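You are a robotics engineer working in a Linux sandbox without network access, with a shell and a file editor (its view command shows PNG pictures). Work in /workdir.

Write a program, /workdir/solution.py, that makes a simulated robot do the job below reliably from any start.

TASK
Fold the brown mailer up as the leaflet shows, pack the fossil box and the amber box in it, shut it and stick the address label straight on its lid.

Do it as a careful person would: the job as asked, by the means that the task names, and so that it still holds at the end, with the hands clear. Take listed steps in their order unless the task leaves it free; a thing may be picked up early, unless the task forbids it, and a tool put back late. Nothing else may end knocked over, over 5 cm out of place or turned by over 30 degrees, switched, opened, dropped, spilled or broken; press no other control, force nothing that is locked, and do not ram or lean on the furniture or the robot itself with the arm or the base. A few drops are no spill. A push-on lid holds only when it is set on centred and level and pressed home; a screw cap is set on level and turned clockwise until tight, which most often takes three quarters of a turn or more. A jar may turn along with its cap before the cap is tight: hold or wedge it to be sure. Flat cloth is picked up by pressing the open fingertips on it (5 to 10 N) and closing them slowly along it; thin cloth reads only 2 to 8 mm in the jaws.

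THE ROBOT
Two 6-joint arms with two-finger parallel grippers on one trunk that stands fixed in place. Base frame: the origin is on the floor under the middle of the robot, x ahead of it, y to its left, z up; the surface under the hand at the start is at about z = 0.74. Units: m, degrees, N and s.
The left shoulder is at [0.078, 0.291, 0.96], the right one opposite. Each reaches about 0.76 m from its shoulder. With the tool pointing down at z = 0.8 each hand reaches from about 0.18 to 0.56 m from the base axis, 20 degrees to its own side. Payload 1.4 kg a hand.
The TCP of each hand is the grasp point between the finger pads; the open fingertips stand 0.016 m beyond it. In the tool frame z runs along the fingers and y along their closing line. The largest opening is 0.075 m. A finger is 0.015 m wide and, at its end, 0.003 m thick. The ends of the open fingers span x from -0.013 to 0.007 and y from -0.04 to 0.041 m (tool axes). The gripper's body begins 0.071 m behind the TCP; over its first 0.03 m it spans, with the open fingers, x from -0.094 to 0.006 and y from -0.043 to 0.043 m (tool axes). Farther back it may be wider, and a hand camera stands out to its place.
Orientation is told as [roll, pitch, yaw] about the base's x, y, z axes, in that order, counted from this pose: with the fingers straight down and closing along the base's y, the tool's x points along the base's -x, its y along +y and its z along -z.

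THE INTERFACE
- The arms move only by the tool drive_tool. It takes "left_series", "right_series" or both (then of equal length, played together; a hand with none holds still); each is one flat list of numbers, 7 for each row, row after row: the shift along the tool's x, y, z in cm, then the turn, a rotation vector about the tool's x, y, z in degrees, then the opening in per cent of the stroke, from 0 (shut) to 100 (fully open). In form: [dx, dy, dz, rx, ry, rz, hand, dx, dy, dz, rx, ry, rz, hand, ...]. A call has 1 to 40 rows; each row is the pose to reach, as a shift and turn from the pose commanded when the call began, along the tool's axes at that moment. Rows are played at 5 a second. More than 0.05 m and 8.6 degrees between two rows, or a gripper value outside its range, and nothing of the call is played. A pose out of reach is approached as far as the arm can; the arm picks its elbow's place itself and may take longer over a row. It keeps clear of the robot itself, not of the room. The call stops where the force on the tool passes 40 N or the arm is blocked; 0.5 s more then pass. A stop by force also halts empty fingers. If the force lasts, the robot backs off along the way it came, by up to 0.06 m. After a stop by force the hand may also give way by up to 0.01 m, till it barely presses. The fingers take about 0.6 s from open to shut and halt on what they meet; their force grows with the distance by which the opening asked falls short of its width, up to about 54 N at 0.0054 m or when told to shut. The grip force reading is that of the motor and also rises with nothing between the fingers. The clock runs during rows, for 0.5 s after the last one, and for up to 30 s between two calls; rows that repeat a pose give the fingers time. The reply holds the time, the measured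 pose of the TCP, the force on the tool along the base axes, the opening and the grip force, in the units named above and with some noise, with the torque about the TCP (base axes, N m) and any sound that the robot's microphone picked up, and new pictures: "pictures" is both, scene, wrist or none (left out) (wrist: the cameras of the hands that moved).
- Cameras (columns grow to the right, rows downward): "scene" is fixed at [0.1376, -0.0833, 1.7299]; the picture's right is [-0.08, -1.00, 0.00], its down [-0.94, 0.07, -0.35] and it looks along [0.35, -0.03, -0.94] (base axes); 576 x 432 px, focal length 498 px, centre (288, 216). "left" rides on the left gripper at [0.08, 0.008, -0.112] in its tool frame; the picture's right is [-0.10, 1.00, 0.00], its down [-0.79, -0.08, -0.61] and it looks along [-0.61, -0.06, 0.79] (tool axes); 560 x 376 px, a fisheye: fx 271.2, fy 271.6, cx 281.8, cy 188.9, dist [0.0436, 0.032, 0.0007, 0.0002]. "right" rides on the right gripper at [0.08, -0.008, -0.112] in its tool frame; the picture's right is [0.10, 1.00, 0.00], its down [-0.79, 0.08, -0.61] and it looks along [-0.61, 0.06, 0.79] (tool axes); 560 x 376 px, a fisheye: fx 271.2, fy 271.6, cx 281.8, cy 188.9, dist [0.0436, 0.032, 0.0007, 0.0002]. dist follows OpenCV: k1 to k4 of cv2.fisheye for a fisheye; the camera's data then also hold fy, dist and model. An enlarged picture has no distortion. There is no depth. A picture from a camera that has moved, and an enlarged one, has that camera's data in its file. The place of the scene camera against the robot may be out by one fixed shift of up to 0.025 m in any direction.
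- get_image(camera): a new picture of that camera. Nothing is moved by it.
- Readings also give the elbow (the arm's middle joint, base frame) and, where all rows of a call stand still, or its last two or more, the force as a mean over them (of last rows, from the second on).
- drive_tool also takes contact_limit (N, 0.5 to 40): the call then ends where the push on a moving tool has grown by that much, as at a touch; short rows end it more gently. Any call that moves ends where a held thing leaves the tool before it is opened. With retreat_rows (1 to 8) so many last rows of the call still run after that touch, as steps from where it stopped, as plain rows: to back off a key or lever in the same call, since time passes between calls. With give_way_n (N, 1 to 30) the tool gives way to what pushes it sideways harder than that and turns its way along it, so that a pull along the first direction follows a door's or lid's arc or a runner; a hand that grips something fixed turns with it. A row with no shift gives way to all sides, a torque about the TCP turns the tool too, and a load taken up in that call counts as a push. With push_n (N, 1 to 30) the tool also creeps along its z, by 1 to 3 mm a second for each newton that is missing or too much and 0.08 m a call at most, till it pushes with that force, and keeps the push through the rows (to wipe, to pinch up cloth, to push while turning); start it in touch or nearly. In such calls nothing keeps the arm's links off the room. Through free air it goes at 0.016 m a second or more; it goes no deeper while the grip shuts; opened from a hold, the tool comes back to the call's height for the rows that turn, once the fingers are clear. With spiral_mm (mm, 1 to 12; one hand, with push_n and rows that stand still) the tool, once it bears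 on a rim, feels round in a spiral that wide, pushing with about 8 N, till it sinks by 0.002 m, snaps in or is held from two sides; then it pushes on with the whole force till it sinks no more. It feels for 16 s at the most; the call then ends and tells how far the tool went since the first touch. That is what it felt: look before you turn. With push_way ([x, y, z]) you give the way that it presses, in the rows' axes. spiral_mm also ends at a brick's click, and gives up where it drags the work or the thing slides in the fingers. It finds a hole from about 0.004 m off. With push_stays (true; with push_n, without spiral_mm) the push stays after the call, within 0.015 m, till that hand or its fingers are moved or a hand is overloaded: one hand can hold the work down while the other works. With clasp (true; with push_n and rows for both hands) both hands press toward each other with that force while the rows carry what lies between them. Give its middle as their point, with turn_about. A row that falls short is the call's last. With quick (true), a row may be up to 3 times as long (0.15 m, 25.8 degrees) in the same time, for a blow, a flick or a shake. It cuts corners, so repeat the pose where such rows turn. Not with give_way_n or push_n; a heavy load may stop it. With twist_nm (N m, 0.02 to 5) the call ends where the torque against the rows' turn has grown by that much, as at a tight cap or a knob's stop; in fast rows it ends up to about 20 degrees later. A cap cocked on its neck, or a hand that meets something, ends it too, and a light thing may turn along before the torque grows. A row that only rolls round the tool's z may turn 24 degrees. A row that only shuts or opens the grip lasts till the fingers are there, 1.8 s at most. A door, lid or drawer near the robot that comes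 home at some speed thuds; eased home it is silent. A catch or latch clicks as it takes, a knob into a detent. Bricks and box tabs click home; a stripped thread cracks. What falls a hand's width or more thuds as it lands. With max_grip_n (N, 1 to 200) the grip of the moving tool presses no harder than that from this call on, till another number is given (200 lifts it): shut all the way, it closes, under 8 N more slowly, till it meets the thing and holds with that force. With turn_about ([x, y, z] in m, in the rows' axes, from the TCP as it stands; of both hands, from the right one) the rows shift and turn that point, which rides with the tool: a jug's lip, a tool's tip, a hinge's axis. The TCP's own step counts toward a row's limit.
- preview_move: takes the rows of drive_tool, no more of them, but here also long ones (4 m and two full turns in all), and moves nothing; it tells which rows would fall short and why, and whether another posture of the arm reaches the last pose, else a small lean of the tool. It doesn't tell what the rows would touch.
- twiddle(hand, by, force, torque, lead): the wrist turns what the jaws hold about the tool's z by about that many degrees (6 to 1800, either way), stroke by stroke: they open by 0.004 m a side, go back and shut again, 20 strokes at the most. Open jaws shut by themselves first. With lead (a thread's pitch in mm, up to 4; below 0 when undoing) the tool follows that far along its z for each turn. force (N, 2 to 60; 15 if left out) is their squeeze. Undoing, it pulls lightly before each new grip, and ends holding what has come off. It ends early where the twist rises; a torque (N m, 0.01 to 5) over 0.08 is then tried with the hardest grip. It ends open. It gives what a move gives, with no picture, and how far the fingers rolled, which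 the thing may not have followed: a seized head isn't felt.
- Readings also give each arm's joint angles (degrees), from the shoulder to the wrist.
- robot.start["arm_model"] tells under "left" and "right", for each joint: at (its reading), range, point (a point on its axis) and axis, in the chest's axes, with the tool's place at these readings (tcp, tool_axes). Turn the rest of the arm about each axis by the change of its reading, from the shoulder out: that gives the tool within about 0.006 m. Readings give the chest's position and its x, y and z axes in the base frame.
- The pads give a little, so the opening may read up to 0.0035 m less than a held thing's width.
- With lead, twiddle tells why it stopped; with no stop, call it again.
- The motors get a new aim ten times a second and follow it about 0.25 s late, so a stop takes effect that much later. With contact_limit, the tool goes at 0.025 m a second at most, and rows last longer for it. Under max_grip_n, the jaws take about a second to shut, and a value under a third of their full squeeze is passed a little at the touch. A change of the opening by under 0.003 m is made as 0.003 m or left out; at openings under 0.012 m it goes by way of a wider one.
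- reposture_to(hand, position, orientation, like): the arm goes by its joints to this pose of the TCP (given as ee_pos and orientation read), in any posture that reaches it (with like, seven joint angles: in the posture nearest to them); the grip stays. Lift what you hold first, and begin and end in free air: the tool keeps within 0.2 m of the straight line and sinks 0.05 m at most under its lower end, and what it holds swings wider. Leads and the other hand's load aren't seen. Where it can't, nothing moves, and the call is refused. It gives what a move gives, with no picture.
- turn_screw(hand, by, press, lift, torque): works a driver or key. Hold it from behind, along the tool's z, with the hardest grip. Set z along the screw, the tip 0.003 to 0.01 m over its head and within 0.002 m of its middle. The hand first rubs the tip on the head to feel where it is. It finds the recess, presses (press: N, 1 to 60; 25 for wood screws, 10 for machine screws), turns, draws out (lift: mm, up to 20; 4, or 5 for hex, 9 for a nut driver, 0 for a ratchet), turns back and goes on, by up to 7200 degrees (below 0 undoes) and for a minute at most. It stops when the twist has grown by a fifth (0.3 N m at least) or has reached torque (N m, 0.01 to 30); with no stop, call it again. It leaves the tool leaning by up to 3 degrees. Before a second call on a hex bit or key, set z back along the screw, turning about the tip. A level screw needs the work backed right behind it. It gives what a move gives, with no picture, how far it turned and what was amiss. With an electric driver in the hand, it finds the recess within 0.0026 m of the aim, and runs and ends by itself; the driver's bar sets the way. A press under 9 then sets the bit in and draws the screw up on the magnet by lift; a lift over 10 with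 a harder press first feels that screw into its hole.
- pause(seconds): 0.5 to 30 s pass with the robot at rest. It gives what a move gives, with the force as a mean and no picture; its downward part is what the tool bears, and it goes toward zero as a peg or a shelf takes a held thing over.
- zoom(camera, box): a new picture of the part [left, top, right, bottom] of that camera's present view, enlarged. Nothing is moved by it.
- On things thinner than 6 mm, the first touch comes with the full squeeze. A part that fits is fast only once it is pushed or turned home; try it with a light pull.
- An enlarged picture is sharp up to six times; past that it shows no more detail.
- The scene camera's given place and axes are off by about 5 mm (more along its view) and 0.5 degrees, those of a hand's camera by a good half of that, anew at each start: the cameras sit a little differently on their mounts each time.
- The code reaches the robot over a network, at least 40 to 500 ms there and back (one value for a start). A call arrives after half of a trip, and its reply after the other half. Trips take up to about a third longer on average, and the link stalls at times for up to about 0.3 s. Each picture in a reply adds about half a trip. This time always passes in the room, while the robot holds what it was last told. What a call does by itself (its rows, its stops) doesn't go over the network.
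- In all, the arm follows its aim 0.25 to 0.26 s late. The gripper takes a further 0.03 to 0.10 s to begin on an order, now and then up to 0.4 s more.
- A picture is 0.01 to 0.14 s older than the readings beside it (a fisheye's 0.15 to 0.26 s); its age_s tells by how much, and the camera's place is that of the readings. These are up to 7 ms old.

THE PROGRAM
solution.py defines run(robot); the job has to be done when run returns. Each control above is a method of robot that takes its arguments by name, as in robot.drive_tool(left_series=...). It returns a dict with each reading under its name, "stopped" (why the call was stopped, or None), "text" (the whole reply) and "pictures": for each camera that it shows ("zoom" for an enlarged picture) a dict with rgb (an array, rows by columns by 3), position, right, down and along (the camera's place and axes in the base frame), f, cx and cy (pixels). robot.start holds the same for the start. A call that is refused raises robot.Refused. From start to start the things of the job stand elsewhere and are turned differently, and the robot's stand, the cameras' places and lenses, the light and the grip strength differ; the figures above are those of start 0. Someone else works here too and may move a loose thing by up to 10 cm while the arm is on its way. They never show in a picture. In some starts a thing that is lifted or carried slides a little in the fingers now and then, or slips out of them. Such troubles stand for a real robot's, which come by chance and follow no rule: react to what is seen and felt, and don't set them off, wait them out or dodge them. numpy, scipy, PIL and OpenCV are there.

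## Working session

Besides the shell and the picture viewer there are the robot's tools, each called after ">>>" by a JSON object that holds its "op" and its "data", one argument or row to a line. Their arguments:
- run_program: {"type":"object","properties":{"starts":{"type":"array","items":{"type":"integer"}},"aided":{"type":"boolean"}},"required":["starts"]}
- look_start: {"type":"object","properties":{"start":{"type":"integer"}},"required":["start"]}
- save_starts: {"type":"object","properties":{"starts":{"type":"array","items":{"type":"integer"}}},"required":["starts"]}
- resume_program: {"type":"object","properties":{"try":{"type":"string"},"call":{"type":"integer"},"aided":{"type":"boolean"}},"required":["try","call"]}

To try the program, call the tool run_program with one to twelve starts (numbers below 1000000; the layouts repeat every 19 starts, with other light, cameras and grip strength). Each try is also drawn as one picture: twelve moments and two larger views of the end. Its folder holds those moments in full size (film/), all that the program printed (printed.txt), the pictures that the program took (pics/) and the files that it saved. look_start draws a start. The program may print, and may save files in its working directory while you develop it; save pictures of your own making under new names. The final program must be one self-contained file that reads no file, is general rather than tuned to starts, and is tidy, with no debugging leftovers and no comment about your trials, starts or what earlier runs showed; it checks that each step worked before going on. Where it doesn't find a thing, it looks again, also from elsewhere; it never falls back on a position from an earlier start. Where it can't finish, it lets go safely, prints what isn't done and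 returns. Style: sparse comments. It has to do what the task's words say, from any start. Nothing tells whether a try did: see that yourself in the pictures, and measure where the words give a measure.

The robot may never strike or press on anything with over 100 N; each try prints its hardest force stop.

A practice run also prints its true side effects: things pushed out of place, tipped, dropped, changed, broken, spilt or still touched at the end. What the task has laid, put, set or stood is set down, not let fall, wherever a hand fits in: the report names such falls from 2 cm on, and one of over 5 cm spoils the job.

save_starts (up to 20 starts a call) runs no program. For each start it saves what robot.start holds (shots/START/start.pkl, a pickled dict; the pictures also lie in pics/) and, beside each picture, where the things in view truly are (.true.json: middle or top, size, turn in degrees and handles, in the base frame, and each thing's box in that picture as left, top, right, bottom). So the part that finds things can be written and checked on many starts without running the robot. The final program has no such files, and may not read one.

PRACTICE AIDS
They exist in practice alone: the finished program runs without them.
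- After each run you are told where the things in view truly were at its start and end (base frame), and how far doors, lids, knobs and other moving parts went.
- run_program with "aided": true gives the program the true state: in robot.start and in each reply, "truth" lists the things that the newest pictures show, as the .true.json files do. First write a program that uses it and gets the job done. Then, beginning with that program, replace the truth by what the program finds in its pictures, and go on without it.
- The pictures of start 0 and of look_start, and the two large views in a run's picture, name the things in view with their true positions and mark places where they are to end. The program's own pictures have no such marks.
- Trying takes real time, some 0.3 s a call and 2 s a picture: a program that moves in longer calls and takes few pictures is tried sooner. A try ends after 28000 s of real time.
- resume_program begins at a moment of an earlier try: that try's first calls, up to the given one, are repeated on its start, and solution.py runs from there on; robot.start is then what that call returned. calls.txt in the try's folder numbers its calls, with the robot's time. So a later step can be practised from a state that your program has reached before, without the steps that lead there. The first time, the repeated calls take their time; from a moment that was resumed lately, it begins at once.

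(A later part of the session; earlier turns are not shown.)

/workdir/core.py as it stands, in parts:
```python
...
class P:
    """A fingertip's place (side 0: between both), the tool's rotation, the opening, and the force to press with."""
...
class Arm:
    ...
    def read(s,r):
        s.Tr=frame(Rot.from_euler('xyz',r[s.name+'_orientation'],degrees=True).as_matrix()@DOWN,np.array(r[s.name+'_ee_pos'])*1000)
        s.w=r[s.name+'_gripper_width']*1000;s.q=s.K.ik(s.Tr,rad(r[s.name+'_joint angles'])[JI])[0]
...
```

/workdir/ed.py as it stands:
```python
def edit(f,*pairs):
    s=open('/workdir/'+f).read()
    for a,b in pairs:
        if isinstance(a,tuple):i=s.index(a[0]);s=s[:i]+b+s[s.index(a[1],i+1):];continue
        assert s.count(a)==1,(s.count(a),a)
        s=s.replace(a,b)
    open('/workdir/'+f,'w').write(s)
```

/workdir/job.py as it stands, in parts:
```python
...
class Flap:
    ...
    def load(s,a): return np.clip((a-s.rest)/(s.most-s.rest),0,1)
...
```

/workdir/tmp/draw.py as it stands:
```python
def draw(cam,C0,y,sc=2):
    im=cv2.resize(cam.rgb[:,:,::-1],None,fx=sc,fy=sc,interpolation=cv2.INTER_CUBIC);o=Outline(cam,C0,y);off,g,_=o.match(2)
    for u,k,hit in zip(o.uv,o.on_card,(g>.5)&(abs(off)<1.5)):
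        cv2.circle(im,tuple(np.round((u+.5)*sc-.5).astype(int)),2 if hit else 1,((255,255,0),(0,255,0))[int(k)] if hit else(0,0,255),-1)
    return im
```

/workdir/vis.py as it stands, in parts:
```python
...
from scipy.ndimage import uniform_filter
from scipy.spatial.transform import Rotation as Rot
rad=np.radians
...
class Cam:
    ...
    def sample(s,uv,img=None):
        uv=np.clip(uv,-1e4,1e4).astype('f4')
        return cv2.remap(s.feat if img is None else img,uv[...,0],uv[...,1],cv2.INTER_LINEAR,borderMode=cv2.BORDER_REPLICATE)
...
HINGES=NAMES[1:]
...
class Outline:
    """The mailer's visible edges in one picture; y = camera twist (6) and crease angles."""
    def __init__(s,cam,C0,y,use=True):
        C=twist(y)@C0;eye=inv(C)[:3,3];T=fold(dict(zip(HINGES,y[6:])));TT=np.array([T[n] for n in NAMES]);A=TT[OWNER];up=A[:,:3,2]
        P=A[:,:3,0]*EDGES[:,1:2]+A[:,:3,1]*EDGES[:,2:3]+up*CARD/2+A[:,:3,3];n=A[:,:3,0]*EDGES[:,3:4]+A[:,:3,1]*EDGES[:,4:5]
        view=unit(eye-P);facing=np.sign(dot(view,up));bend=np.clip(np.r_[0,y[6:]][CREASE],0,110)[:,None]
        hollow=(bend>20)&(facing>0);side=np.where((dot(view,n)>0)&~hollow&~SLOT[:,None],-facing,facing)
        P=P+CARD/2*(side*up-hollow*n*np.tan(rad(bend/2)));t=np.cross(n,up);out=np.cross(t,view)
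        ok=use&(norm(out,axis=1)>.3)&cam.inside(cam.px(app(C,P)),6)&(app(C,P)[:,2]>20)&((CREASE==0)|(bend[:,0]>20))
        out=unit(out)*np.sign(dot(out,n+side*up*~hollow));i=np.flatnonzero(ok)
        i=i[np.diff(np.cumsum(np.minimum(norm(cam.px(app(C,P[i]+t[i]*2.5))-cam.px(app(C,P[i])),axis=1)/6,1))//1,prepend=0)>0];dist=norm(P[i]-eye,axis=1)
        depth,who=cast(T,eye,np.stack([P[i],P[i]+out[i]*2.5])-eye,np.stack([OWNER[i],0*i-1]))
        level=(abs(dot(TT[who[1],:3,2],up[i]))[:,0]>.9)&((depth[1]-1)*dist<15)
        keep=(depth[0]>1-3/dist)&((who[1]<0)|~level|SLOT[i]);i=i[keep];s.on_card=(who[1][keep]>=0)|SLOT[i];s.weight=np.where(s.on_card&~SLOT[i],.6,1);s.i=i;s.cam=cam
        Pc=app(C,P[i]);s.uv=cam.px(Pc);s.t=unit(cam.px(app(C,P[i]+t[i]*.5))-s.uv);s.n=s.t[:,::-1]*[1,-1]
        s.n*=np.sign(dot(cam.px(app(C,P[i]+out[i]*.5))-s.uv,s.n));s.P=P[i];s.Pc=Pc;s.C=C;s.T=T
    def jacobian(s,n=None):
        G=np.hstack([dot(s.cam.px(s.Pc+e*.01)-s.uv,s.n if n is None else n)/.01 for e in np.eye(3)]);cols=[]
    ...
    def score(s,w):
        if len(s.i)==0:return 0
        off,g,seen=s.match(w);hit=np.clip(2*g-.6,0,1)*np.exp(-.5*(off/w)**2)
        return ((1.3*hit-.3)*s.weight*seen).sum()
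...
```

View /workdir/runs/080_start3/film.png

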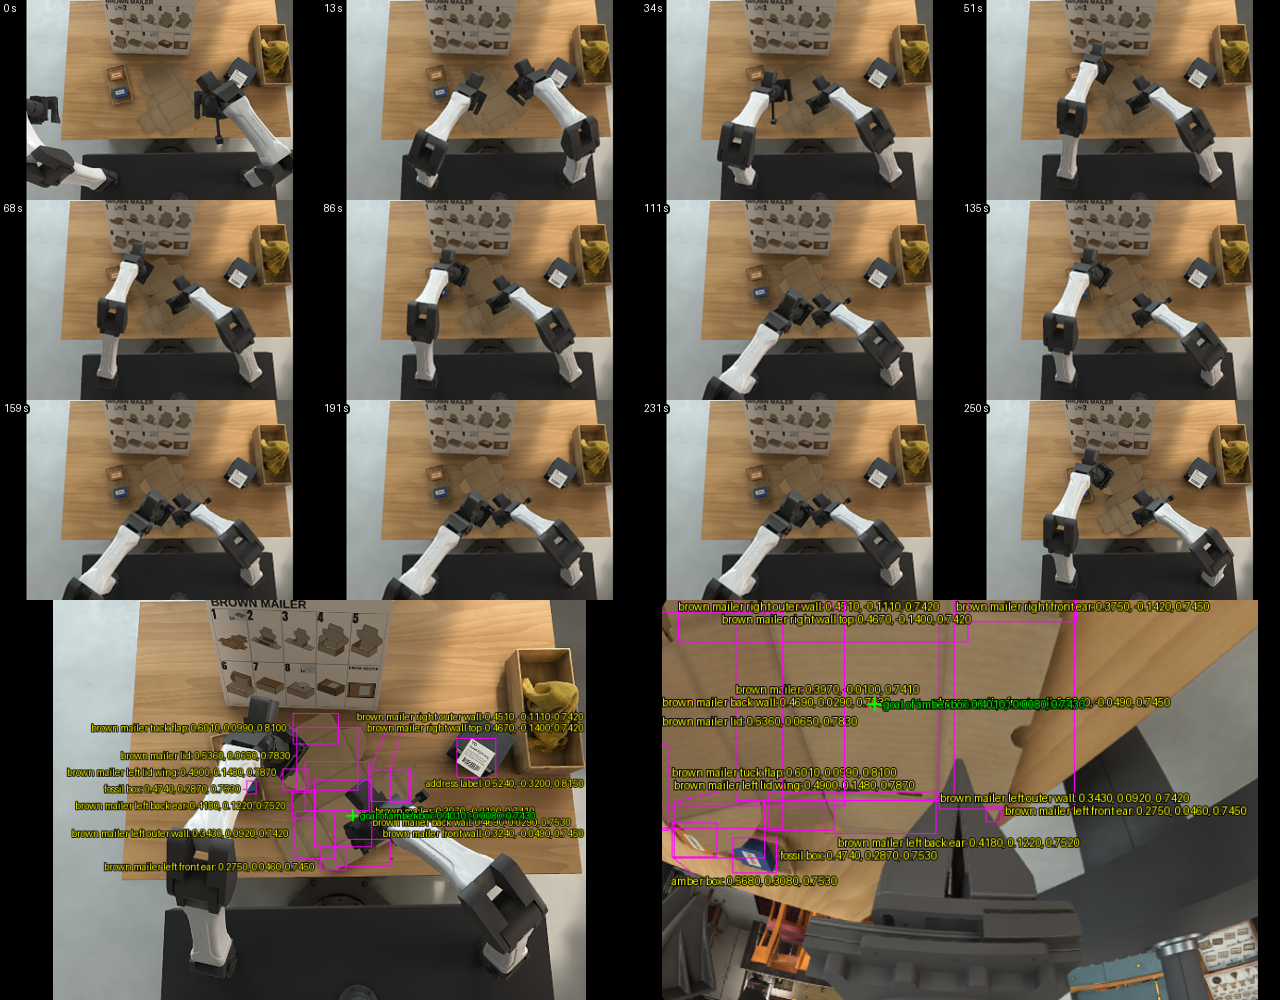

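```bash
cd /workdir && cat > lg.sh <<'E'
# lg.sh RUN FROM TO
awk -v a=$2 -v b=$3 '{n=($1=="L"||$1=="*")?$2:$1} n+0==n{k=n} k>=a&&k<=b' runs/$1/log.txt | cut -c1-${4:-170} | sed 's/  */ /g;s/\. / /g;s/\.\]/]/g'
E
bash lg.sh 080_start0 204 240; echo; bash lg.sh 080_start12 329 391; ls tmp/*.py; cat tmp/vf.py
```

```text
 204 flick<loosen l [ -5 216 35] err [ 2.3 -1.3 -2.3] F [-0.6 0.4 1.7] w 30.4
 L 205 left 157/0.58 [424 -31 0] err [-1.2 4.5 0.2] tip [-2.5 -1.3 1.2] front=90(87) back=94(94) earFL=91(87) earBL=76(-32) earBR=-3(-32)
 206 flick<loosen l [ -5 216 12] err [ 0.9 -0.4 -3.8] F [-0.5 0.4 2.4] w 30.4
 207 flick<loosen l [ -5 216 -2] err [ 0.6 -0.3 5.3] F [ 0.6 -0.3 -3.2] w 30.4
 208 flick<loosen l [ -5 207 -2] err [2.5 1.4 5.2] F [ 0.3 -3.6 -4.9] w 30.7
 209 flick<loosen l [ -2 168 70] err [-1.3 -6.8 -1 ] F [ 0.2 -0.9 -0.9] w 30.4
 210 flick<loosen l [ -2 214 39] err [-3.7 -2.2 -1.5] F [0.3 0.6 0.7] w 30.4
 L 211 left 156/0.56 [424 -31 0] err [-0.9 4.6 0.2] tip [-1.1 -0.8 0.9] front=90(87) back=94(94) earFL=91(87) earBL=76(-32) topL=5(7) earBR=-4(-32)
 L 212 scene 188/0.69 [424 -31 0] err [-1 4.5 0.2] front=90(87) back=95(94) earFL=91(87) earBL=76(-32) topL=5(7) earBR=-4(-32)
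 213 flick<loosen l [ -5 216 35] err [-0.4 -0.8 0.1] F [ 0.1 0.2 -0 ] w 30.4
 L 214 left 160/0.60 [424 -31 0] err [-0.9 4.6 0.2] tip [0 0.1 0.3] front=90(87) back=95 earFL=91(87) earBL=76(-32) topL=5(7) earBR=-4(-32)
 215 flick<loosen l [ -5 216 12] err [-0.1 -0.1 0.4] F [ 0.1 0 -0.3] w 30.4
 216 flick<loosen l [ -5 216 -2] err [0.7 0.2 5.5] F [ 0.6 -0.4 -3.3] w 30.4
 217 flick<loosen l [ -5 207 -2] err [2 0.7 5.2] F [ 0.3 -3.5 -4.9] w 30.7
 218 flick<loosen l [ -3 167 70] err [ 0.1 1.9 -4.6] F [-0.4 -2.3 0.4] w 30.7
 219 flick<loosen l [ -3 213 39] err [-5.2 -0.8 -2.3] F [0.5 0.4 0.9] w 30.4
 L 220 left 144/0.53 [424 -31 0] err [-0.7 4.7 0.2] tip [-1 -0.1 1.3] front=90(87) back=95(94) earFL=91(87) earBL=76(-32) topL=20(21) earBR=-4(-32)
 L 221 scene 189/0.71 [424 -31 0] err [-0.8 4.6 0.1] front=90(87) back=95(94) earFL=91(87) earBL=76(-32) topL=20(21) earBR=-4(-32)
 222 under<lift_side l [ -5 215 53] err [-0.6 0.2 -1 ] F [-0.1 0.1 0.5] w 30.4
 L 223 left 155/0.51 [424 -31 0] err [-0.6 5.2 0.1] tip [-0.7 0.5 -0.1] front=90(87) back=95(94) earFL=91 earBL=76 wingL=-2(18) topL=20(21) earBR=-4(-32)
 224 under<lift_side l [ -5 215 31] err [ 0.9 1.9 -0.4] F [-0.1 -0.4 0 ] w 30.4
 225 under<lift_side l [ -5 215 7] err [0.6 1.3 1.1] F [ 0.2 -0.5 -0.9] w 30.4
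 226 under<lift_side l [ -5 195 7] err [1.4 1.5 0.5] F [-0.1 -1.2 0.2] w 30.4
 227 under<lift_side l [ -5 151 56] err [4.6 2 1.8] F [-0.7 -1.6 0.2] w 30.7
 228 lift_side<close_side l [ -5 153 56] err [ 3.8 -2.2 3 ] F [-0.2 -0.1 0.7] w 6.4
 229 lift_side<close_side l [ -5 153 56] err [ 3.4 -2.7 3.3] F [-0 -0 0.4] w 2.9
 230 lift_side<close_side l [ -5 86 103] err [ 2.7 -2.9 -2.9] F [-1 -3.5 2.3] w 2.9
 232 lift_side<close_side l [ -5 170 122] err [-1.5 -2.6 0.2] F [0.1 0.6 0.1] w 23.7
 233 lift_side<close_side l [ -5 211 103] err [-0.4 -3.6 0.2] F [-0.4 1.1 0.8] w 23.7
 L 234 left 101/0.50 [424 -31 0] err [-0.7 6.2 0.2] tip [ 0.4 0.3 -0.6] back=95(79) earFL=91 earBL=76 wingL=-2(52) outerL=45(45) topL=20(19) earBR=-4(-32)
 L 235 scene 126/0.45 [424 -31 0] err [-0.8 6.1 0.1] back=95(79) earFL=91 earBL=76 wingL=-2(52) outerL=45(45) topL=20(19) earBR=-4(-32)
 236 roll_side<close_side l [ -5 152 56] err [ 0 0.2 -1.8] F [-0.6 0.7 1 ] w 44.2
 237 roll_side<close_side l [-5 58 68] err [11.9 21.1 3.1] F [ 4.1 -14.1 -10.7] w 44.2
 238 roll_side<close_side l [-5 87 35] err [18.3 4.6 31 ] F [ 4 -8.9 -16.2] w 21.1
 TEXT ['stopped in row 7 (left hand): the force on the tool passed its limit at 40 N (the readings are from after the stop); the commanded pose is now the measured one'
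* TROUBLE 239 rolling the left side wall : stopped in row 7 (left hand): the force on the tool passed its limit at 40 N (the readings are from after the stop); the comman
 240 recover<work l [19 84 71] err [-0.3 -0.3 0.5] F [ 0.2 0 -0.3] w 29.1

* 329 rolling the left side wall ok [441 20 -12] earFL=90 earBL=77 wingL=-4(12) outerL=45 topL=23(23)
 L 330 scene 125/0.55 [443 19 -12] err [8.2 2.3 0.1] wingL=-4
CHECKPOINT 6 call 330 t 933.8 pack_boxes
* 330 moving the mailer ok [443 19 -12] wingL=-4
 331 let_go<pack_boxes r [-68 -48 39] err [37.6 45.4 70.3] F [ -1.2 -0.6 -10.2] w 35.6
 332 let_go<pack_boxes r [-68 -78 106] err [30.3 34.7 69 ] F [ 0.4 2.8 -13.2] w 35.6
 L 334 scene 177/0.48 [485 70 -5] err [ 7.9 -4.9 0.3] wingL=-4
 L 336 scene 74/0.64 fossil box [569 296 78] err [ 7.5 -1 89.8] 
 337 take_box<step l [ 65 226 85] err [ 1 -4.2 -1.7] F [-0.2 0.6 0.4] w 71.7
 L 338 left 34/0.47 fossil box [571 297 78] err [ 9.1 -0.2 89.8] tip [-1.6 -1.4 -1.1] 
 339 take_box<step l [ 66 227 45] err [ 1.3 -4.4 -0.5] F [-0.1 0.7 0.1] w 71.7
 L 340 left 48/0.64 fossil box [572 297 78] err [ 9.6 0.2 89.8] tip [ 0.2 -0.5 1 ] 
 341 take_box<step l [ 67 228 12] err [-2.1 -3.3 -2.5] F [0.1 0.5 0.4] w 71.7
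 342 take_box<step l [ 67 228 12] err [-0.6 -2 -3.5] F [-0.2 0.2 0.9] w 49.3
 343 take_box<step l [ 67 228 30] err [-3 -1.6 -7.9] F [-0.2 -0.1 2.1] w 49.3
 344 put_box<step l [-45 190 100] err [-3.3 -2.5 -6.4] F [-1.2 0.5 3.2] w 49.3
 345 put_box<step l [-20 -28 90] err [-2.9 -1 -2.5] F [0.2 0.3 0.5] w 49.3
 L 346 left 200/0.51 [487 71 -5] err [ 8.1 -6.5 3.1] tip [-1.9 -6.5 1.4] wingL=-4
 347 put_box<step l [ -3 -28 14] err [-4.4 -3.7 -1.1] F [ 0.8 0.6 -0.2] w 49.3
 348 put_box<step l [ -3 -28 9] err [-5.6 -2.9 0.3] F [ 1.4 0.3 -3.3] w 49.3
 349 put_box<step l [ -3 -28 9] err [-5 -2.7 -0.4] F [ 1.1 0.3 -1.8] w 55.2
 350 put_box<step l [-45 190 110] err [-0.9 -2 -1.6] F [-0.3 0.4 0.7] w 55.2
 L 353 scene 51/0.46 fossil box [482 42 -5] err [ 8.7 -2 -270.1] 
* 353 packing the fossil box ok [487 72 -5] wingL=-4
 L 355 scene 81/0.72 amber box [476 316 78] err [ 8 -2.2 90.2] 
 356 take_box<step l [-33 236 85] err [-0.9 0.5 -2 ] F [-0.1 -0.2 0.8] w 72.4
 L 357 left 63/0.88 amber box [477 315 78] err [ 8.6 -2.5 90.2] tip [-1.3 -0 -0.9] 
 358 take_box<step l [-32 236 45] err [-1.2 0.3 -1.8] F [-0.1 -0.2 0.7] w 72.4
 L 359 left 65/0.87 amber box [477 316 78] err [ 8.8 -2.5 90.2] tip [0.3 0.3 0.7] 
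 360 take_box<step l [-32 236 12] err [ 0.2 0.3 -0 ] F [-0 -0.1 0.1] w 72.4
 361 take_box<step l [-32 236 12] err [-0 -0.2 -1.3] F [-0.2 -0.1 0.6] w 45.1
 362 take_box<step l [-32 236 30] err [ 2.9 -0.3 -0.8] F [-0.5 -0.1 0.7] w 45.1
 363 put_box<step l [-45 190 100] err [-1.2 -0.9 -1.8] F [-0.3 0.2 0.8] w 45.1
 364 put_box<step l [-20 31 90] err [1.3 0.5 3.5] F [ 0.5 -0.3 -1.4] w 45.1
 L 365 left 243/0.59 [486 72 -5] err [11.3 -0.8 1.1] tip [ 2.5 -0.2 0.5] wingL=-4(12)
 366 put_box<step l [-3 31 14] err [-3.4 -3.4 -0.2] F [ 0.8 0.5 -0.6] w 45.1
 367 put_box<step l [-3 31 9] err [-4.6 -2.9 0.7] F [ 1.5 0.3 -3.6] w 45.1
 368 put_box<step l [-3 31 9] err [-5.6 -2.6 -1.7] F [ 1 0.4 -1.5] w 51.0
 369 put_box<step l [-45 190 110] err [-0.1 -1.7 -2.6] F [-0.8 0.3 1.6] w 51.0
 L 372 scene 87/0.84 amber box [489 103 -6] err [ 8.6 -0.4 -269.9] 
* 372 packing the amber box ok [486 72 -5] wingL=-4
 L 374 scene 187/0.51 [485 72 -6] err [ 9.8 -1.7 0.2] wingL=-4
CHECKPOINT 7 call 374 t 1031.8 fold_lid
 375 take_front<loud l [-55 67 85] err [-1.6 -2.5 -0 ] F [0.1 0.6 0.2] w 43.1
 L 376 left 167/0.43 [484 72 -6] err [ 8.8 -2.2 0.3] tip [1.5 0.2 1.3] wingL=-4(12)
 377 take_front<loud l [-55 47 36] err [-1.8 -1.5 -0.9] F [0.1 0.5 0.5] w 43.1
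 378 take_front<loud l [-55 47 36] err [-0.4 -1.3 -2 ] F [-0.2 0.6 1.2] w 2.4
 379 take_front<loud l [-55 47 36] err [ 0.1 -0 -1.5] F [ -0.2 0.2 -14.2] w 2.4
 L 380 scene 141/0.56 [483 72 -5] err [ 8.9 -3.1 -0.1] wingL=-4(12)
* 380 holding the front wall ok [483 72 -5] wingL=-4(12)
* 380 moving the mailer ok [483 72 -5] wingL=-4(12)
 382 turn_ear<fold_wing r [ 73 -140 182] err [11.9 10.5 88.7] F [ 2.6 3.5 -11.8] w 0.0
 L 383 right 37/0.95 [483 73 -5] err [ 8.9 -1.9 -0.1] tip [ 1 -4.5 -3 ] wingL=-4(12)
 384 turn_ear<fold_wing r [ 73 -115 122] err [21.1 18.6 88 ] F [ 0.4 0.5 -10.2] w 0.0
 385 turn_ear<fold_wing r [ 46 -48 123] err [ 31.3 17.4 116.3] F [-5.4 -3.9 -7 ] w 0.0
 387 turn_ear<fold_wing r [ 24 -89 122] err [24.8 21.2 90.2] F [-2.1 -2.2 -6.9] w 0.0
 388 turn_ear<fold_wing r [ -1 -139 222] err [11.1 1.2 80 ] F [ 11.3 11.5 -11.9] w 0.0
 L 389 right 27/0.90 [483 73 -5] err [ 9.7 -2.2 -0.1] tip [-0.5 1.2 -1.6] wingL=-4(12) wingR=5
 L 391 scene 133/0.53 [482 73 -5] err [ 9.5 -2.1 -0.1] wingL=-4(12)
* 391 folding the right wing NOT OK [482 73 -5] wingL=-4(12)
tmp/L.py
tmp/cal1.py
tmp/cal2.py
tmp/cal3.py
tmp/chroma.py
tmp/core_old.py
tmp/d.py
tmp/draw.py
tmp/ears.py
tmp/exp_old.py
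tmp/feas.py
tmp/feas2.py
tmp/fing.py
tmp/fing2.py
tmp/fing3.py
tmp/fric.py
tmp/k.py
tmp/lay.py
tmp/off.py
tmp/ov.py
tmp/pb.py
tmp/rec.py
tmp/rect.py
tmp/rect2.py
tmp/rf.py
tmp/run.py
tmp/run_a.py
tmp/sp.py
tmp/t1.py
tmp/t2.py
tmp/t3.py
tmp/t4.py
tmp/t5.py
tmp/t6.py
tmp/t7.py
tmp/t8.py
tmp/t9.py
tmp/tab.py
tmp/top.py
tmp/ve.py
tmp/vf.py
tmp/vis_old.py
tmp/vt.py
import sys,pickle,glob
exec(open('/workdir/vis.py').read())
d=sorted(glob.glob('/workdir/runs/*'))[-1] if not sys.argv[1].startswith('r') else glob.glob('/workdir/runs/'+sys.argv.pop(1)[1:]+'_*')[0]
nc,sc=int(sys.argv[1]),float(sys.argv[2]);ims=[]
for n in sys.argv[3:]:
    raw,C0,y0,S,y,t=pickle.load(open(f'{d}/fit_{int(n):03d}.pkl','rb'));c=Cam(raw)
    o=Outline(c,C0,y0);inner=c.sample((o.uv-o.n*12)[None])[0,:,0];c.card=np.percentile(inner[inner>.2],35)
    im=cv2.resize(draw(c,C0,y),None,fx=sc/2,fy=sc/2,interpolation=cv2.INTER_AREA);cv2.putText(im,n,(3,14),0,.5,(0,255,255),1);ims.append(im)
H=max(i.shape[0] for i in ims);W=max(i.shape[1] for i in ims);o=np.zeros((H*-(-len(ims)//nc),W*nc,3),np.uint8)
for k,im in enumerate(ims): o[k//nc*H:k//nc*H+im.shape[0],k%nc*W:k%nc*W+im.shape[1]]=im
cv2.imwrite('/workdir/tmp/a.png',o)
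```

```bash
cd /workdir && grep -n -B1 -A1 "TEXT" runs/080_start12/log.txt | cut -c1-260 | tail -12; bash lg.sh 080_start12 320 329; echo; bash lg.sh 080_start16 210 226; grep -c . runs/080_start12/calls.txt; sed -n '329,333p' runs/080_start12/calls.txt | cut -c1-400
```

```text
--
276-   247 lock_side<close_side r [ -5. -82.  14.] err [4.6 2.2 3.2] F [-0.4 -0.  -0.5] w 9.0
277:   TEXT ['heard: click, click']
278-   248 lock_side<close_side r [ -5. -82.  12.] err [ 8.8  2.3 -2.1] F [  4.1  -0.9 -22.2] w 9.0
--
345-   319 roll_side<close_side l [-5. 58. 68.] err [ 0.6 19.  -2.8] F [ 3.6 -9.4 -6.1] w 44.0
346:   TEXT ['stopped in row 8 (left hand): the held thing left the tool; the commanded pose is now the measured one']
347-   321 roll_side<close_side l [-5. 87. 35.] err [-0.3 -1.9  2.8] F [ 0.9 -4.5 -4.7] w 21.1
--
350-   324 lock_side<close_side l [-5. 82. 14.] err [ 3.7 -3.5  6.1] F [ 0.9  0.2 -2.5] w 9.0
351:   TEXT ['heard: click, click']
352-   325 lock_side<close_side l [-5. 82. 12.] err [ 8.6 -3.4 -3.3] F [  3.2   1.  -20.5] w 9.0
 321 roll_side<close_side l [-5 87 35] err [-0.3 -1.9 2.8] F [ 0.9 -4.5 -4.7] w 21.1
 322 lock_side<close_side l [-5 74 12] err [ 0.2 -2.1 6.9] F [ 2 -2.9 -4.1] w 27.3
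 323 lock_side<close_side l [-5 82 14] err [ 3.5 -4.4 6.1] F [ 0.9 0.5 -2.5] w 8.8
 324 lock_side<close_side l [-5 82 14] err [ 3.7 -3.5 6.1] F [ 0.9 0.2 -2.5] w 9.0
 TEXT ['heard: click, click']
 325 lock_side<close_side l [-5 82 12] err [ 8.6 -3.4 -3.3] F [ 3.2 1 -20.5] w 9.0
 326 lock_side<close_side l [-5 82 7] err [ 8.5 -3 1.2] F [ 1.8 0.6 -17.6] w 8.6
 327 lock_side<close_side l [-5 82 12] err [-0.6 -1.9 -1.2] F [-0.2 0.4 0.7] w 26.4
 328 lock_side<close_side l [-30 82 84] err [-3.4 -1.1 -1.9] F [0.3 0.3 0.3] w 26.4
* 329 rolling the left side wall ok [441 20 -12] earFL=90 earBL=77 wingL=-4(12) outerL=45 topL=23(23)

 210 roll_side<close_side l [-5 87 35] err [-3.7 1.6 -5.1] F [-0.1 -4.1 -1.1] w 20.9
 211 lock_side<close_side l [-5 74 12] err [-0 -4.9 0.3] F [-0 -2.3 0.4] w 28.4
 212 lock_side<close_side l [-5 82 14] err [ 2.4 -7.8 -0.9] F [-0.7 1.2 1.6] w 9.0
 213 lock_side<close_side l [-5 82 14] err [ 2 -8.7 -0.6] F [-0.8 1.5 1.9] w 9.4
 TEXT ['heard: click, click']
 214 lock_side<close_side l [-5 82 12] err [ 4.7 -6 -7.3] F [ 4.5 2.1 -20.6] w 9.4
 215 lock_side<close_side l [-5 82 7] err [ 6.8 -7.7 1.6] F [ 2.5 1.2 -18.5] w 8.6
 216 lock_side<close_side l [-5 82 12] err [ 0.5 -2.6 0 ] F [-0.1 0.4 0.4] w 26.3
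 217 lock_side<close_side l [-30 82 84] err [-2.5 -5.7 -1 ] F [0.3 1 0.8] w 26.3
* 218 rolling the left side wall ok [432 -61 13] back=84(68) earFL=76(83) earBL=77 outerL=41(40) topL=23(26) earBR=-6(-10)
 L 219 scene 104/0.44 [436 -66 12] err [ 6.7 -0.2 -0.3] back=89(60) lid=3 earBR=-6(-9)
CHECKPOINT 5 call 219 t 659.1 second_side
 220 let_go<second_side r [-67 -49 6] err [46.2 21.7 59.2] F [ 1.7 1.9 -18.5] w 35.6
 221 let_go<second_side r [-67 -79 73] err [32.4 10 51.3] F [ 2.1 3.4 -18.1] w 35.6
 223 take_front<loud l [-55 67 85] err [ 2.6 -16.6 -1.5] F [-1.3 6.8 6.5] w 43.2
 L 224 left FAILED 65/0.23 [436 -66 12] err [-24.3 -34.2 -0.3] tip [0 0 0] back=89(60) lid=3(-1) earBL=90(-9) wingL=2(16) earBR=-6
 L 225 left FAILED 49/0.17 [436 -66 12] err [-24.3 -34.2 -0.3] tip [0 0 0] back=89(60) lid=3(-1) earBL=90(-9) wingL=2(16) earBR=-6
* TROUBLE 225 holding the front wall : the mailer is not where it was ['<lambda>', 'take_front']
 226 recover<work l [-55 67 85] err [ 3 -16.8 -1.2] F [-1.3 6.8 6.5] w 43.2
414
329 933.8 s drive_tool
330 934.0 s zoom
331 937.6 s drive_tool
332 940.1 s drive_tool
333 946.6 s drive_tool
```

```bash
cd /workdir && bash lg.sh 080_start0 128 140; bash lg.sh 080_start0 177 187; bash lg.sh 080_start16 147 157;  grep -n "def draw" -A14 tmp/*.py dev.py vis.py | head -30
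```

```text
 128 raise_back<loud l [126 186 155] err [ 0.9 -1.2 1.3] F [-0.1 0.2 -0.3] w 0.0
 L 130 scene 227/0.75 [373 -38 29] err [ 0.1 2.8 -0.3] front=13(11) back=107(80)
* 130 raising the back wall ok [373 -38 29] front=13(11) back=107(80)
 131 press_back<loud l [ 68 156 121] err [ 0.7 1.9 -2.4] F [-0.2 -0.2 0.6] w 0.0
 L 132 left 66/0.41 [373 -39 29] err [-0.1 2.4 -0.3] tip [ 1 -0.4 -0.2] front=13 back=107 wingL=-0(20)
 133 press_back<loud l [56 66 51] err [ 3.7 18.2 7.4] F [ -2.8 -12.2 -11.1] w 0.0
 134 press_back<loud l [27 66 41] err [-12.7 6.5 -1.9] F [-2.8 -0.4 -4.3] w 0.0
 L 135 scene 232/0.76 [374 -40 28] err [-3.2 6.1 0.1] front=13 back=144(143) lid=1(3) earBL=-8(-10) wingL=-0(25) earBR=-8(-10)
 137 press_back<loud l [65 66 48] err [ -4.9 4.5 -15.4] F [1.5 2.7 5.1] w 0.0
 138 press_back<loud l [ 48 196 155] err [ 1.4 0.3 -1 ] F [-0.3 -0.1 0.2] w 0.0
 L 140 scene 319/0.87 [374 -40 28] err [-1.9 5.6 0.2] front=13 back=95 earBL=-5 earBR=-4
* 140 setting the back wall ok [374 -40 28] front=13 back=95 earBL=-5 earBR=-4
CHECKPOINT 3 call 140 t 386.9 stand_front
 plan raise_front {'h': 1} [374.1 -40.4 28.2] 31 [426 0 -12] [-30 30] 0.4
 plan raise_front {'h': -1} [374.1 -40.4 28.2] 35 [438 -20 12] [-5.4 36 ] 0.3
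 plan raise_front {'h': -1} [374.1 -40.4 28.2] 35 [426 -20 6] [-5.4 36 ] 0.4
 178 turn_ear<back_ear l [ 74 145 85] err [ 2.4 -2.1 -1.8] F [-1.5 1.8 1.8] w 0.0
 L 179 left 84/0.50 [423 -32 0] err [-0.8 3.7 0.4] tip [-0.8 -0.5 -1.6] front=90(87) back=93 earBL=-5(-31) wingL=-2(20) earBR=-3(-32)
 180 turn_ear<back_ear l [ 74 120 25] err [ 1 0.1 -4 ] F [-1.3 1.4 2.1] w 0.0
 181 turn_ear<back_ear l [42 59 27] err [10 -1.3 5.1] F [-2.6 1.6 3.2] w 0.0
 183 turn_ear<back_ear l [ 31 100 28] err [ 1.2 -1.9 1 ] F [-1.1 1.3 1.1] w 0.0
 184 turn_ear<back_ear l [ 6 150 128] err [ 0.1 -0.2 0.4] F [ 0.1 -0 -0.1] w 0.0
 L 185 left 122/0.66 [422 -31 0] err [-2.6 4.5 0.5] tip [ 0.6 -0.3 -2.4] front=90(87) back=77(79) earBL=75 wingL=-2(15) earBR=-3(-32)
 L 187 scene 194/0.62 [423 -32 0] err [-2.5 4.1 0.4] front=90(87) back=77(79) earBL=75 earBR=-3(-32)
* 187 folding in the left back ear ok [423 -32 0] front=90(87) back=77(79) earBL=75 earBR=-3(-32)
 148 turn_ear<back_ear l [ 69 146 88] err [-6.3 5.3 -7.2] F [ 0.9 -1.3 0.1] w 0.0
 L 149 left 96/0.49 [432 -58 14] err [ 8.7 2.7 -0.4] tip [-4.9 -2.5 0.5] back=104(77) earBL=-4(-10) wingL=-1(14) earBR=-6(-10)
 150 turn_ear<back_ear l [ 69 121 28] err [-5.4 10.6 -8.4] F [ 1.4 -3.6 -1.6] w 0.0
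 151 turn_ear<back_ear l [42 59 27] err [ 4.6 5.2 -0.6] F [ 1.4 -2 -0.5] w 0.0
 153 turn_ear<back_ear l [ 31 100 28] err [-7.1 9.3 -8.7] F [ 3.2 -4 -3.2] w 0.0
 154 turn_ear<back_ear l [ 6 150 128] err [-6.7 5.2 -5.9] F [ 3.6 -3.7 -3.3] w 0.0
 L 155 left 97/0.48 [433 -59 14] err [ 9.6 0.7 -0.4] tip [-2.4 0.1 0.5] back=74(77) lid=3 earFL=2(-4) earBL=77 wingL=-1(14) earBR=-6(-10)
 L 157 scene 196/0.66 [432 -60 13] err [ 9.2 0 -0.5] back=75(77) earFL=2(-4) earBL=77 earBR=-6(-10)
* 157 folding in the left back ear ok [432 -60 13] back=75(77) earFL=2(-4) earBL=77 earBR=-6(-10)
tmp/L.py:127:def draw(cam,C,ang={},sc=2):
tmp/L.py-128-    im=cv2.resize(cam.rgb[:,:,::-1],None,fx=sc,fy=sc,interpolation=cv2.INTER_CUBIC)
tmp/L.py-129-    T=fold(ang);eye=inv(C)[:3,3]
tmp/L.py-130-    for i,n in enumerate(NAMES):
tmp/L.py-131-        E=EDGES[EDGES[:,0]==i];z=CARD if app(inv(T[n]),eye)[2]>CARD/2 else 0
tmp/L.py-132-        P=app(T[n],np.c_[E[:,1:3],E[:,0]*0+z]);t,_=cast(T,eye,P-eye,np.full(len(P),i))
tmp/L.py-133-        for u in cam.px(app(C,P[t>1-3/np.linalg.norm(P-eye,axis=1)])):
tmp/L.py-134-            if abs(u).max()<5000: cv2.circle(im,tuple(np.round((u+.5)*sc-.5).astype(int)),1,(255,255,0),-1)
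tmp/L.py-135-    return im
tmp/L.py-136-import pickle
tmp/L.py-137-np.set_printoptions(precision=1,suppress=True,linewidth=200)
tmp/L.py-138-R0=np.diag([-1.,1,-1])
tmp/L.py-139-def Rx(a): return Rv([rad(a),0,0])
tmp/L.py-140-def Ry(a): return Rv([0,rad(a),0])
tmp/L.py-141-def rpy2R(o): return Rot.from_euler('xyz',o,degrees=True).as_matrix()@R0
--
tmp/draw.py:1:def draw(cam,C0,y,sc=2):
tmp/draw.py-2-    im=cv2.resize(cam.rgb[:,:,::-1],None,fx=sc,fy=sc,interpolation=cv2.INTER_CUBIC);o=Outline(cam,C0,y);off,g,_=o.match(2)
tmp/draw.py-3-    for u,k,hit in zip(o.uv,o.on_card,(g>.5)&(abs(off)<1.5)):
tmp/draw.py-4-        cv2.circle(im,tuple(np.round((u+.5)*sc-.5).astype(int)),2 if hit else 1,((255,255,0),(0,255,0))[int(k)] if hit else(0,0,255),-1)
tmp/draw.py-5-    return im
--
tmp/vis_old.py:188:def draw(cam,C0,y,sc=2):
tmp/vis_old.py-189-    im=cv2.resize(cam.rgb[:,:,::-1],None,fx=sc,fy=sc,interpolation=cv2.INTER_CUBIC);o=Outline(cam,C0,y);off,g,_=o.match(2)
tmp/vis_old.py-190-    for u,k,hit in zip(o.uv,o.on_card,(g>.5)&(abs(off)<1.5)):
tmp/vis_old.py-191-        cv2.circle(im,tuple(np.round((u+.5)*sc-.5).astype(int)),2 if hit else 1,((255,255,0),(0,255,0))[int(k)] if hit else(0,0,255),-1)
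tmp/vis_old.py-192-    return im
tmp/vis_old.py-193-def densify(P,step):
tmp/vis_old.py-194-    P=np.asarray(P,float);d=np.r_[0,np.cumsum(np.linalg.norm(np.diff(P,axis=0),axis=1))]
tmp/vis_old.py-195-    return np.array([np.interp(np.arange(0,d[-1],step),d,c) for c in P.T]).T
```

```bash
cd /workdir && cat > tmp/vf.py <<'E'
# vf.py ncols scale RUN:N ...
import sys,pickle,glob
exec(open('/workdir/vis.py').read());exec(open('/workdir/tmp/draw.py').read())
nc,sc=int(sys.argv[1]),float(sys.argv[2]);ims=[]
for a in sys.argv[3:]:
    d,n=a.split(':');d=d.replace('_','_start') if 'start' not in d and 'res' not in d else d
    raw,C0,y0,S,y,t=pickle.load(open(f'/workdir/runs/{d}/fit_{int(n):03d}.pkl','rb'));c=Cam(raw)
    o=Outline(c,C0,y0);inner=c.sample((o.uv-o.n*12)[None])[0,:,0];c.card=np.percentile(inner[inner>.2],35)
    im=cv2.resize(draw(c,C0,y),None,fx=sc/2,fy=sc/2,interpolation=cv2.INTER_AREA);im=cv2.resize(im,(int(560*sc),int(560*sc*im.shape[0]/im.shape[1])),interpolation=cv2.INTER_AREA);cv2.putText(im,a,(3,14),0,.5,(0,255,255),1);ims.append(im)
H=max(i.shape[0] for i in ims);W=max(i.shape[1] for i in ims);o=np.zeros((H*-(-len(ims)//nc),W*nc,3),np.uint8)
for k,im in enumerate(ims): o[k//nc*H:k//nc*H+im.shape[0],k%nc*W:k%nc*W+im.shape[1]]=im
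cv2.imwrite('/workdir/tmp/a.png',o)
E
python3 tmp/vf.py 3 1 080_0:130 080_16:102 080_12:147 080_16:149 080_16:155 080_16:157
```

```text
(no output)
```

View /workdir/tmp/a.png

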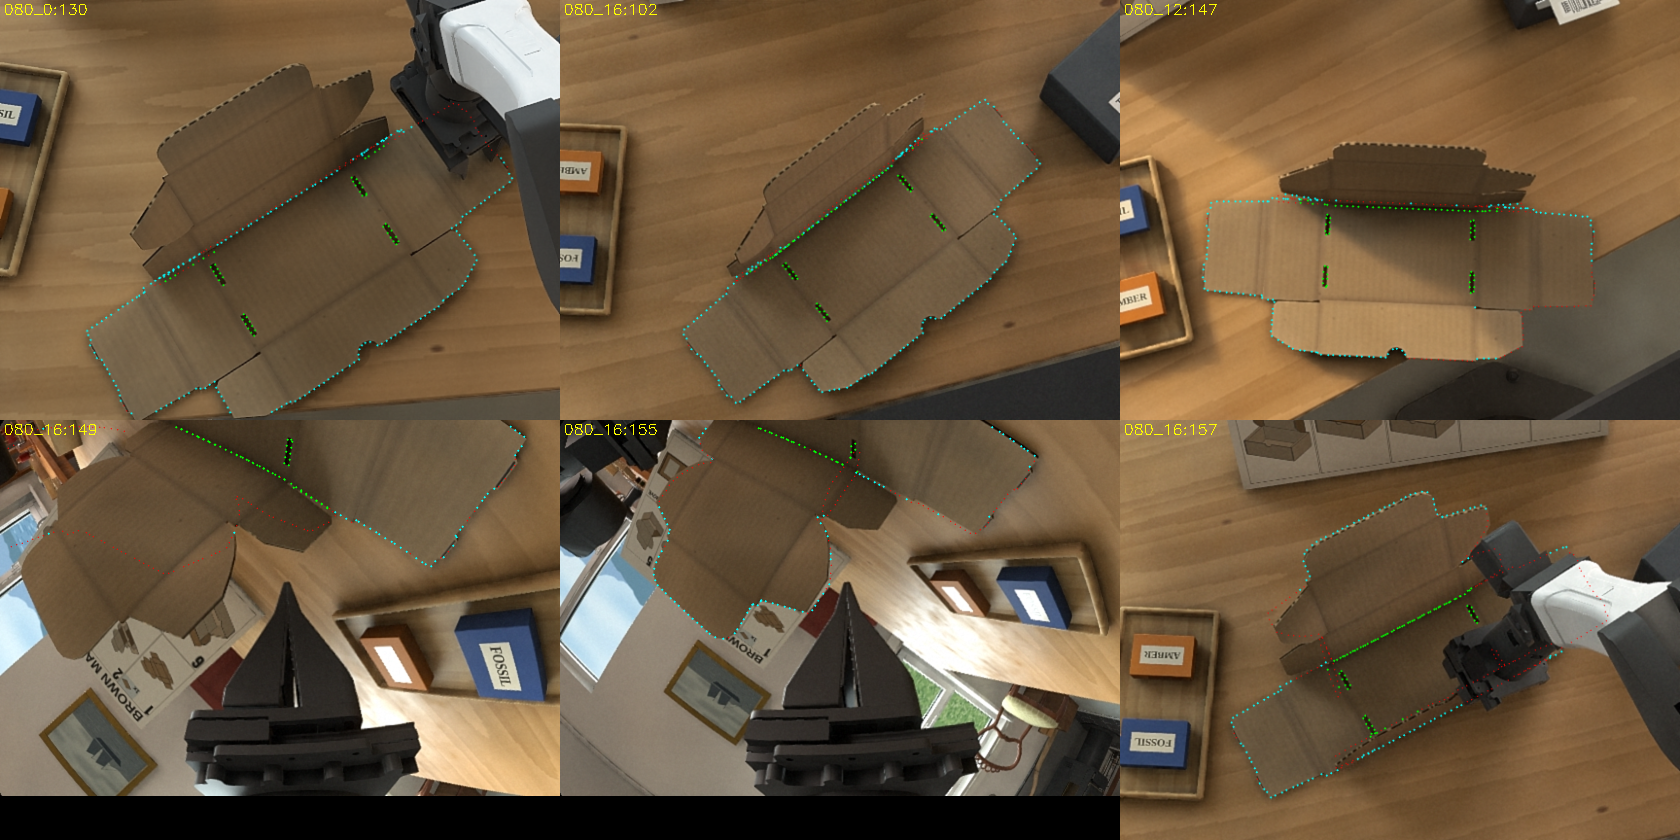

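```bash
cd /workdir && python3 - <<'E'
from ed import edit
edit('vis.py',("s.P=P[i];s.Pc=Pc;s.C=C;s.T=T","s.P=P[i];s.Pc=Pc;s.C=C;s.T=T\n        s.weight/=np.maximum(1-cdist(s.uv,s.uv)/6,0).sum(1)"),("from scipy.spatial.transform","from scipy.spatial.distance import cdist\nfrom scipy.spatial.transform"))
E
cat > tmp/sc.py <<'E'
# sc.py RUN:N:hinge ... score against one hinge angle
import sys,pickle,time
exec(open('/workdir/vis.py').read())
for a in sys.argv[1:]:
    d,n,k=a.split(':');d=d.replace('_','_start') if 'res' not in d else d
    raw,C0,y0,S,y,t=pickle.load(open(f'/workdir/runs/{d}/fit_{int(n):03d}.pkl','rb'));c=Cam(raw);j=6+HINGES.index(k)
    o=Outline(c,C0,y0);inner=c.sample((o.uv-o.n*12)[None])[0,:,0];c.card=np.percentile(inner[inner>.2],35);out=[];t0=time.time()
    A=np.arange(-36,130,2) if k!='back' else np.arange(60,120,1)
    for v in A:z=y.copy();z[j]=v;out.append(Outline(c,C0,z).score(4))
    out=np.array(out);out-=np.median(out);pk=[i for i in range(1,len(A)-1) if out[i]>=out[i-1] and out[i]>=out[i+1]];pk=sorted(pk,key=lambda i:-out[i])[:4]
    print(a,'prior',round(y0[j]),round(S[j,j]**.5),'truth',t.get(k),[(int(A[i]),round(out[i],1)) for i in pk],round((time.time()-t0)/len(A)*1000,1),'ms')
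E
python3 tmp/sc.py 080_0:130:back 080_16:102:back 080_12:147:back 080_16:155:earBL 080_16:157:earBL 080_0:185:earBL 080_0:187:earBL 080_12:189:earBR 080_12:191:earBR 080_12:200:earBR 080_12:202:earBR 080_12:271:earBL 080_12:273:earBL 080_12:216:earFR 080_12:218:earFR 080_0:201:earFL 080_0:203:earFL 080_12:292:earFL 080_12:294:earFL 2>&1 | sed 's/np.float64//g'
```

```text
080_0:130:back prior 70 20 truth 79.6 [(81, (74.8)), (107, (34.1)), (73, (7.7)), (98, (5.7))] 4.7 ms
080_16:102:back prior 86 8 truth None [(87, (49.1)), (104, (20.9)), (92, (6.2)), (81, (4.4))] 4.4 ms
080_12:147:back prior 86 8 truth None [(87, (46.9)), (103, (22.6)), (92, (5.8)), (96, (5.3))] 4.9 ms
080_16:155:earBL prior 79 30 truth None [(-20, (16.5)), (-16, (14.1)), (-12, (13.5)), (8, (13.1))] 4.0 ms
080_16:157:earBL prior 77 2 truth None [(-10, (15.0)), (0, (12.2)), (-22, (5.0)), (-28, (4.3))] 5.5 ms
080_0:185:earBL prior 79 30 truth None [(-34, (20.4)), (-6, (7.5)), (2, (7.2)), (70, (2.6))] 3.6 ms
080_0:187:earBL prior 75 2 truth None [(-30, (7.9)), (100, (5.0)), (96, (5.0)), (-24, (3.8))] 6.1 ms
080_12:189:earBR prior 79 30 truth None [(70, (10.9)), (96, (7.3)), (102, (7.3)), (108, (6.4))] 3.9 ms
080_12:191:earBR prior 68 2 truth 72.5 [(72, (13.3)), (84, (9.1)), (114, (5.3)), (96, (4.8))] 4.9 ms
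080_12:200:earBR prior 79 30 truth 92.4 [(90, (10.5)), (94, (8.4)), (86, (7.7)), (98, (7.2))] 3.3 ms
080_12:202:earBR prior 90 2 truth 92.4 [(92, (13.4)), (82, (8.6)), (124, (7.5)), (120, (7.2))] 5.0 ms
080_12:271:earBL prior 76 30 truth None [(70, (11.9)), (54, (4.1)), (38, (2.8)), (104, (2.6))] 3.5 ms
080_12:273:earBL prior 70 2 truth 75.4 [(74, (6.9)), (82, (4.5)), (90, (2.8)), (100, (2.0))] 4.6 ms
080_12:216:earFR prior 65 30 truth 83.4 [(80, (11.7)), (90, (10.4)), (72, (9.4)), (98, (7.1))] 3.7 ms
080_12:218:earFR prior 78 3 truth 83.4 [(82, (6.0)), (86, (5.0)), (78, (4.8)), (92, (4.7))] 4.7 ms
080_0:201:earFL prior 65 30 truth 87.4 [(90, (11.3)), (82, (10.6)), (96, (9.8)), (102, (8.8))] 3.7 ms
080_0:203:earFL prior 92 3 truth 87.4 [(88, (7.6)), (78, (5.9)), (72, (2.5)), (2, (1.9))] 5.5 ms
080_12:292:earFL prior 65 30 truth 88.0 [(90, (11.2)), (84, (10.9)), (98, (9.9)), (76, (8.5))] 5.2 ms
080_12:294:earFL prior 90 3 truth 88.0 [(-22, (6.0)), (80, (4.1)), (86, (3.7)), (92, (2.5))] 5.9 ms
```

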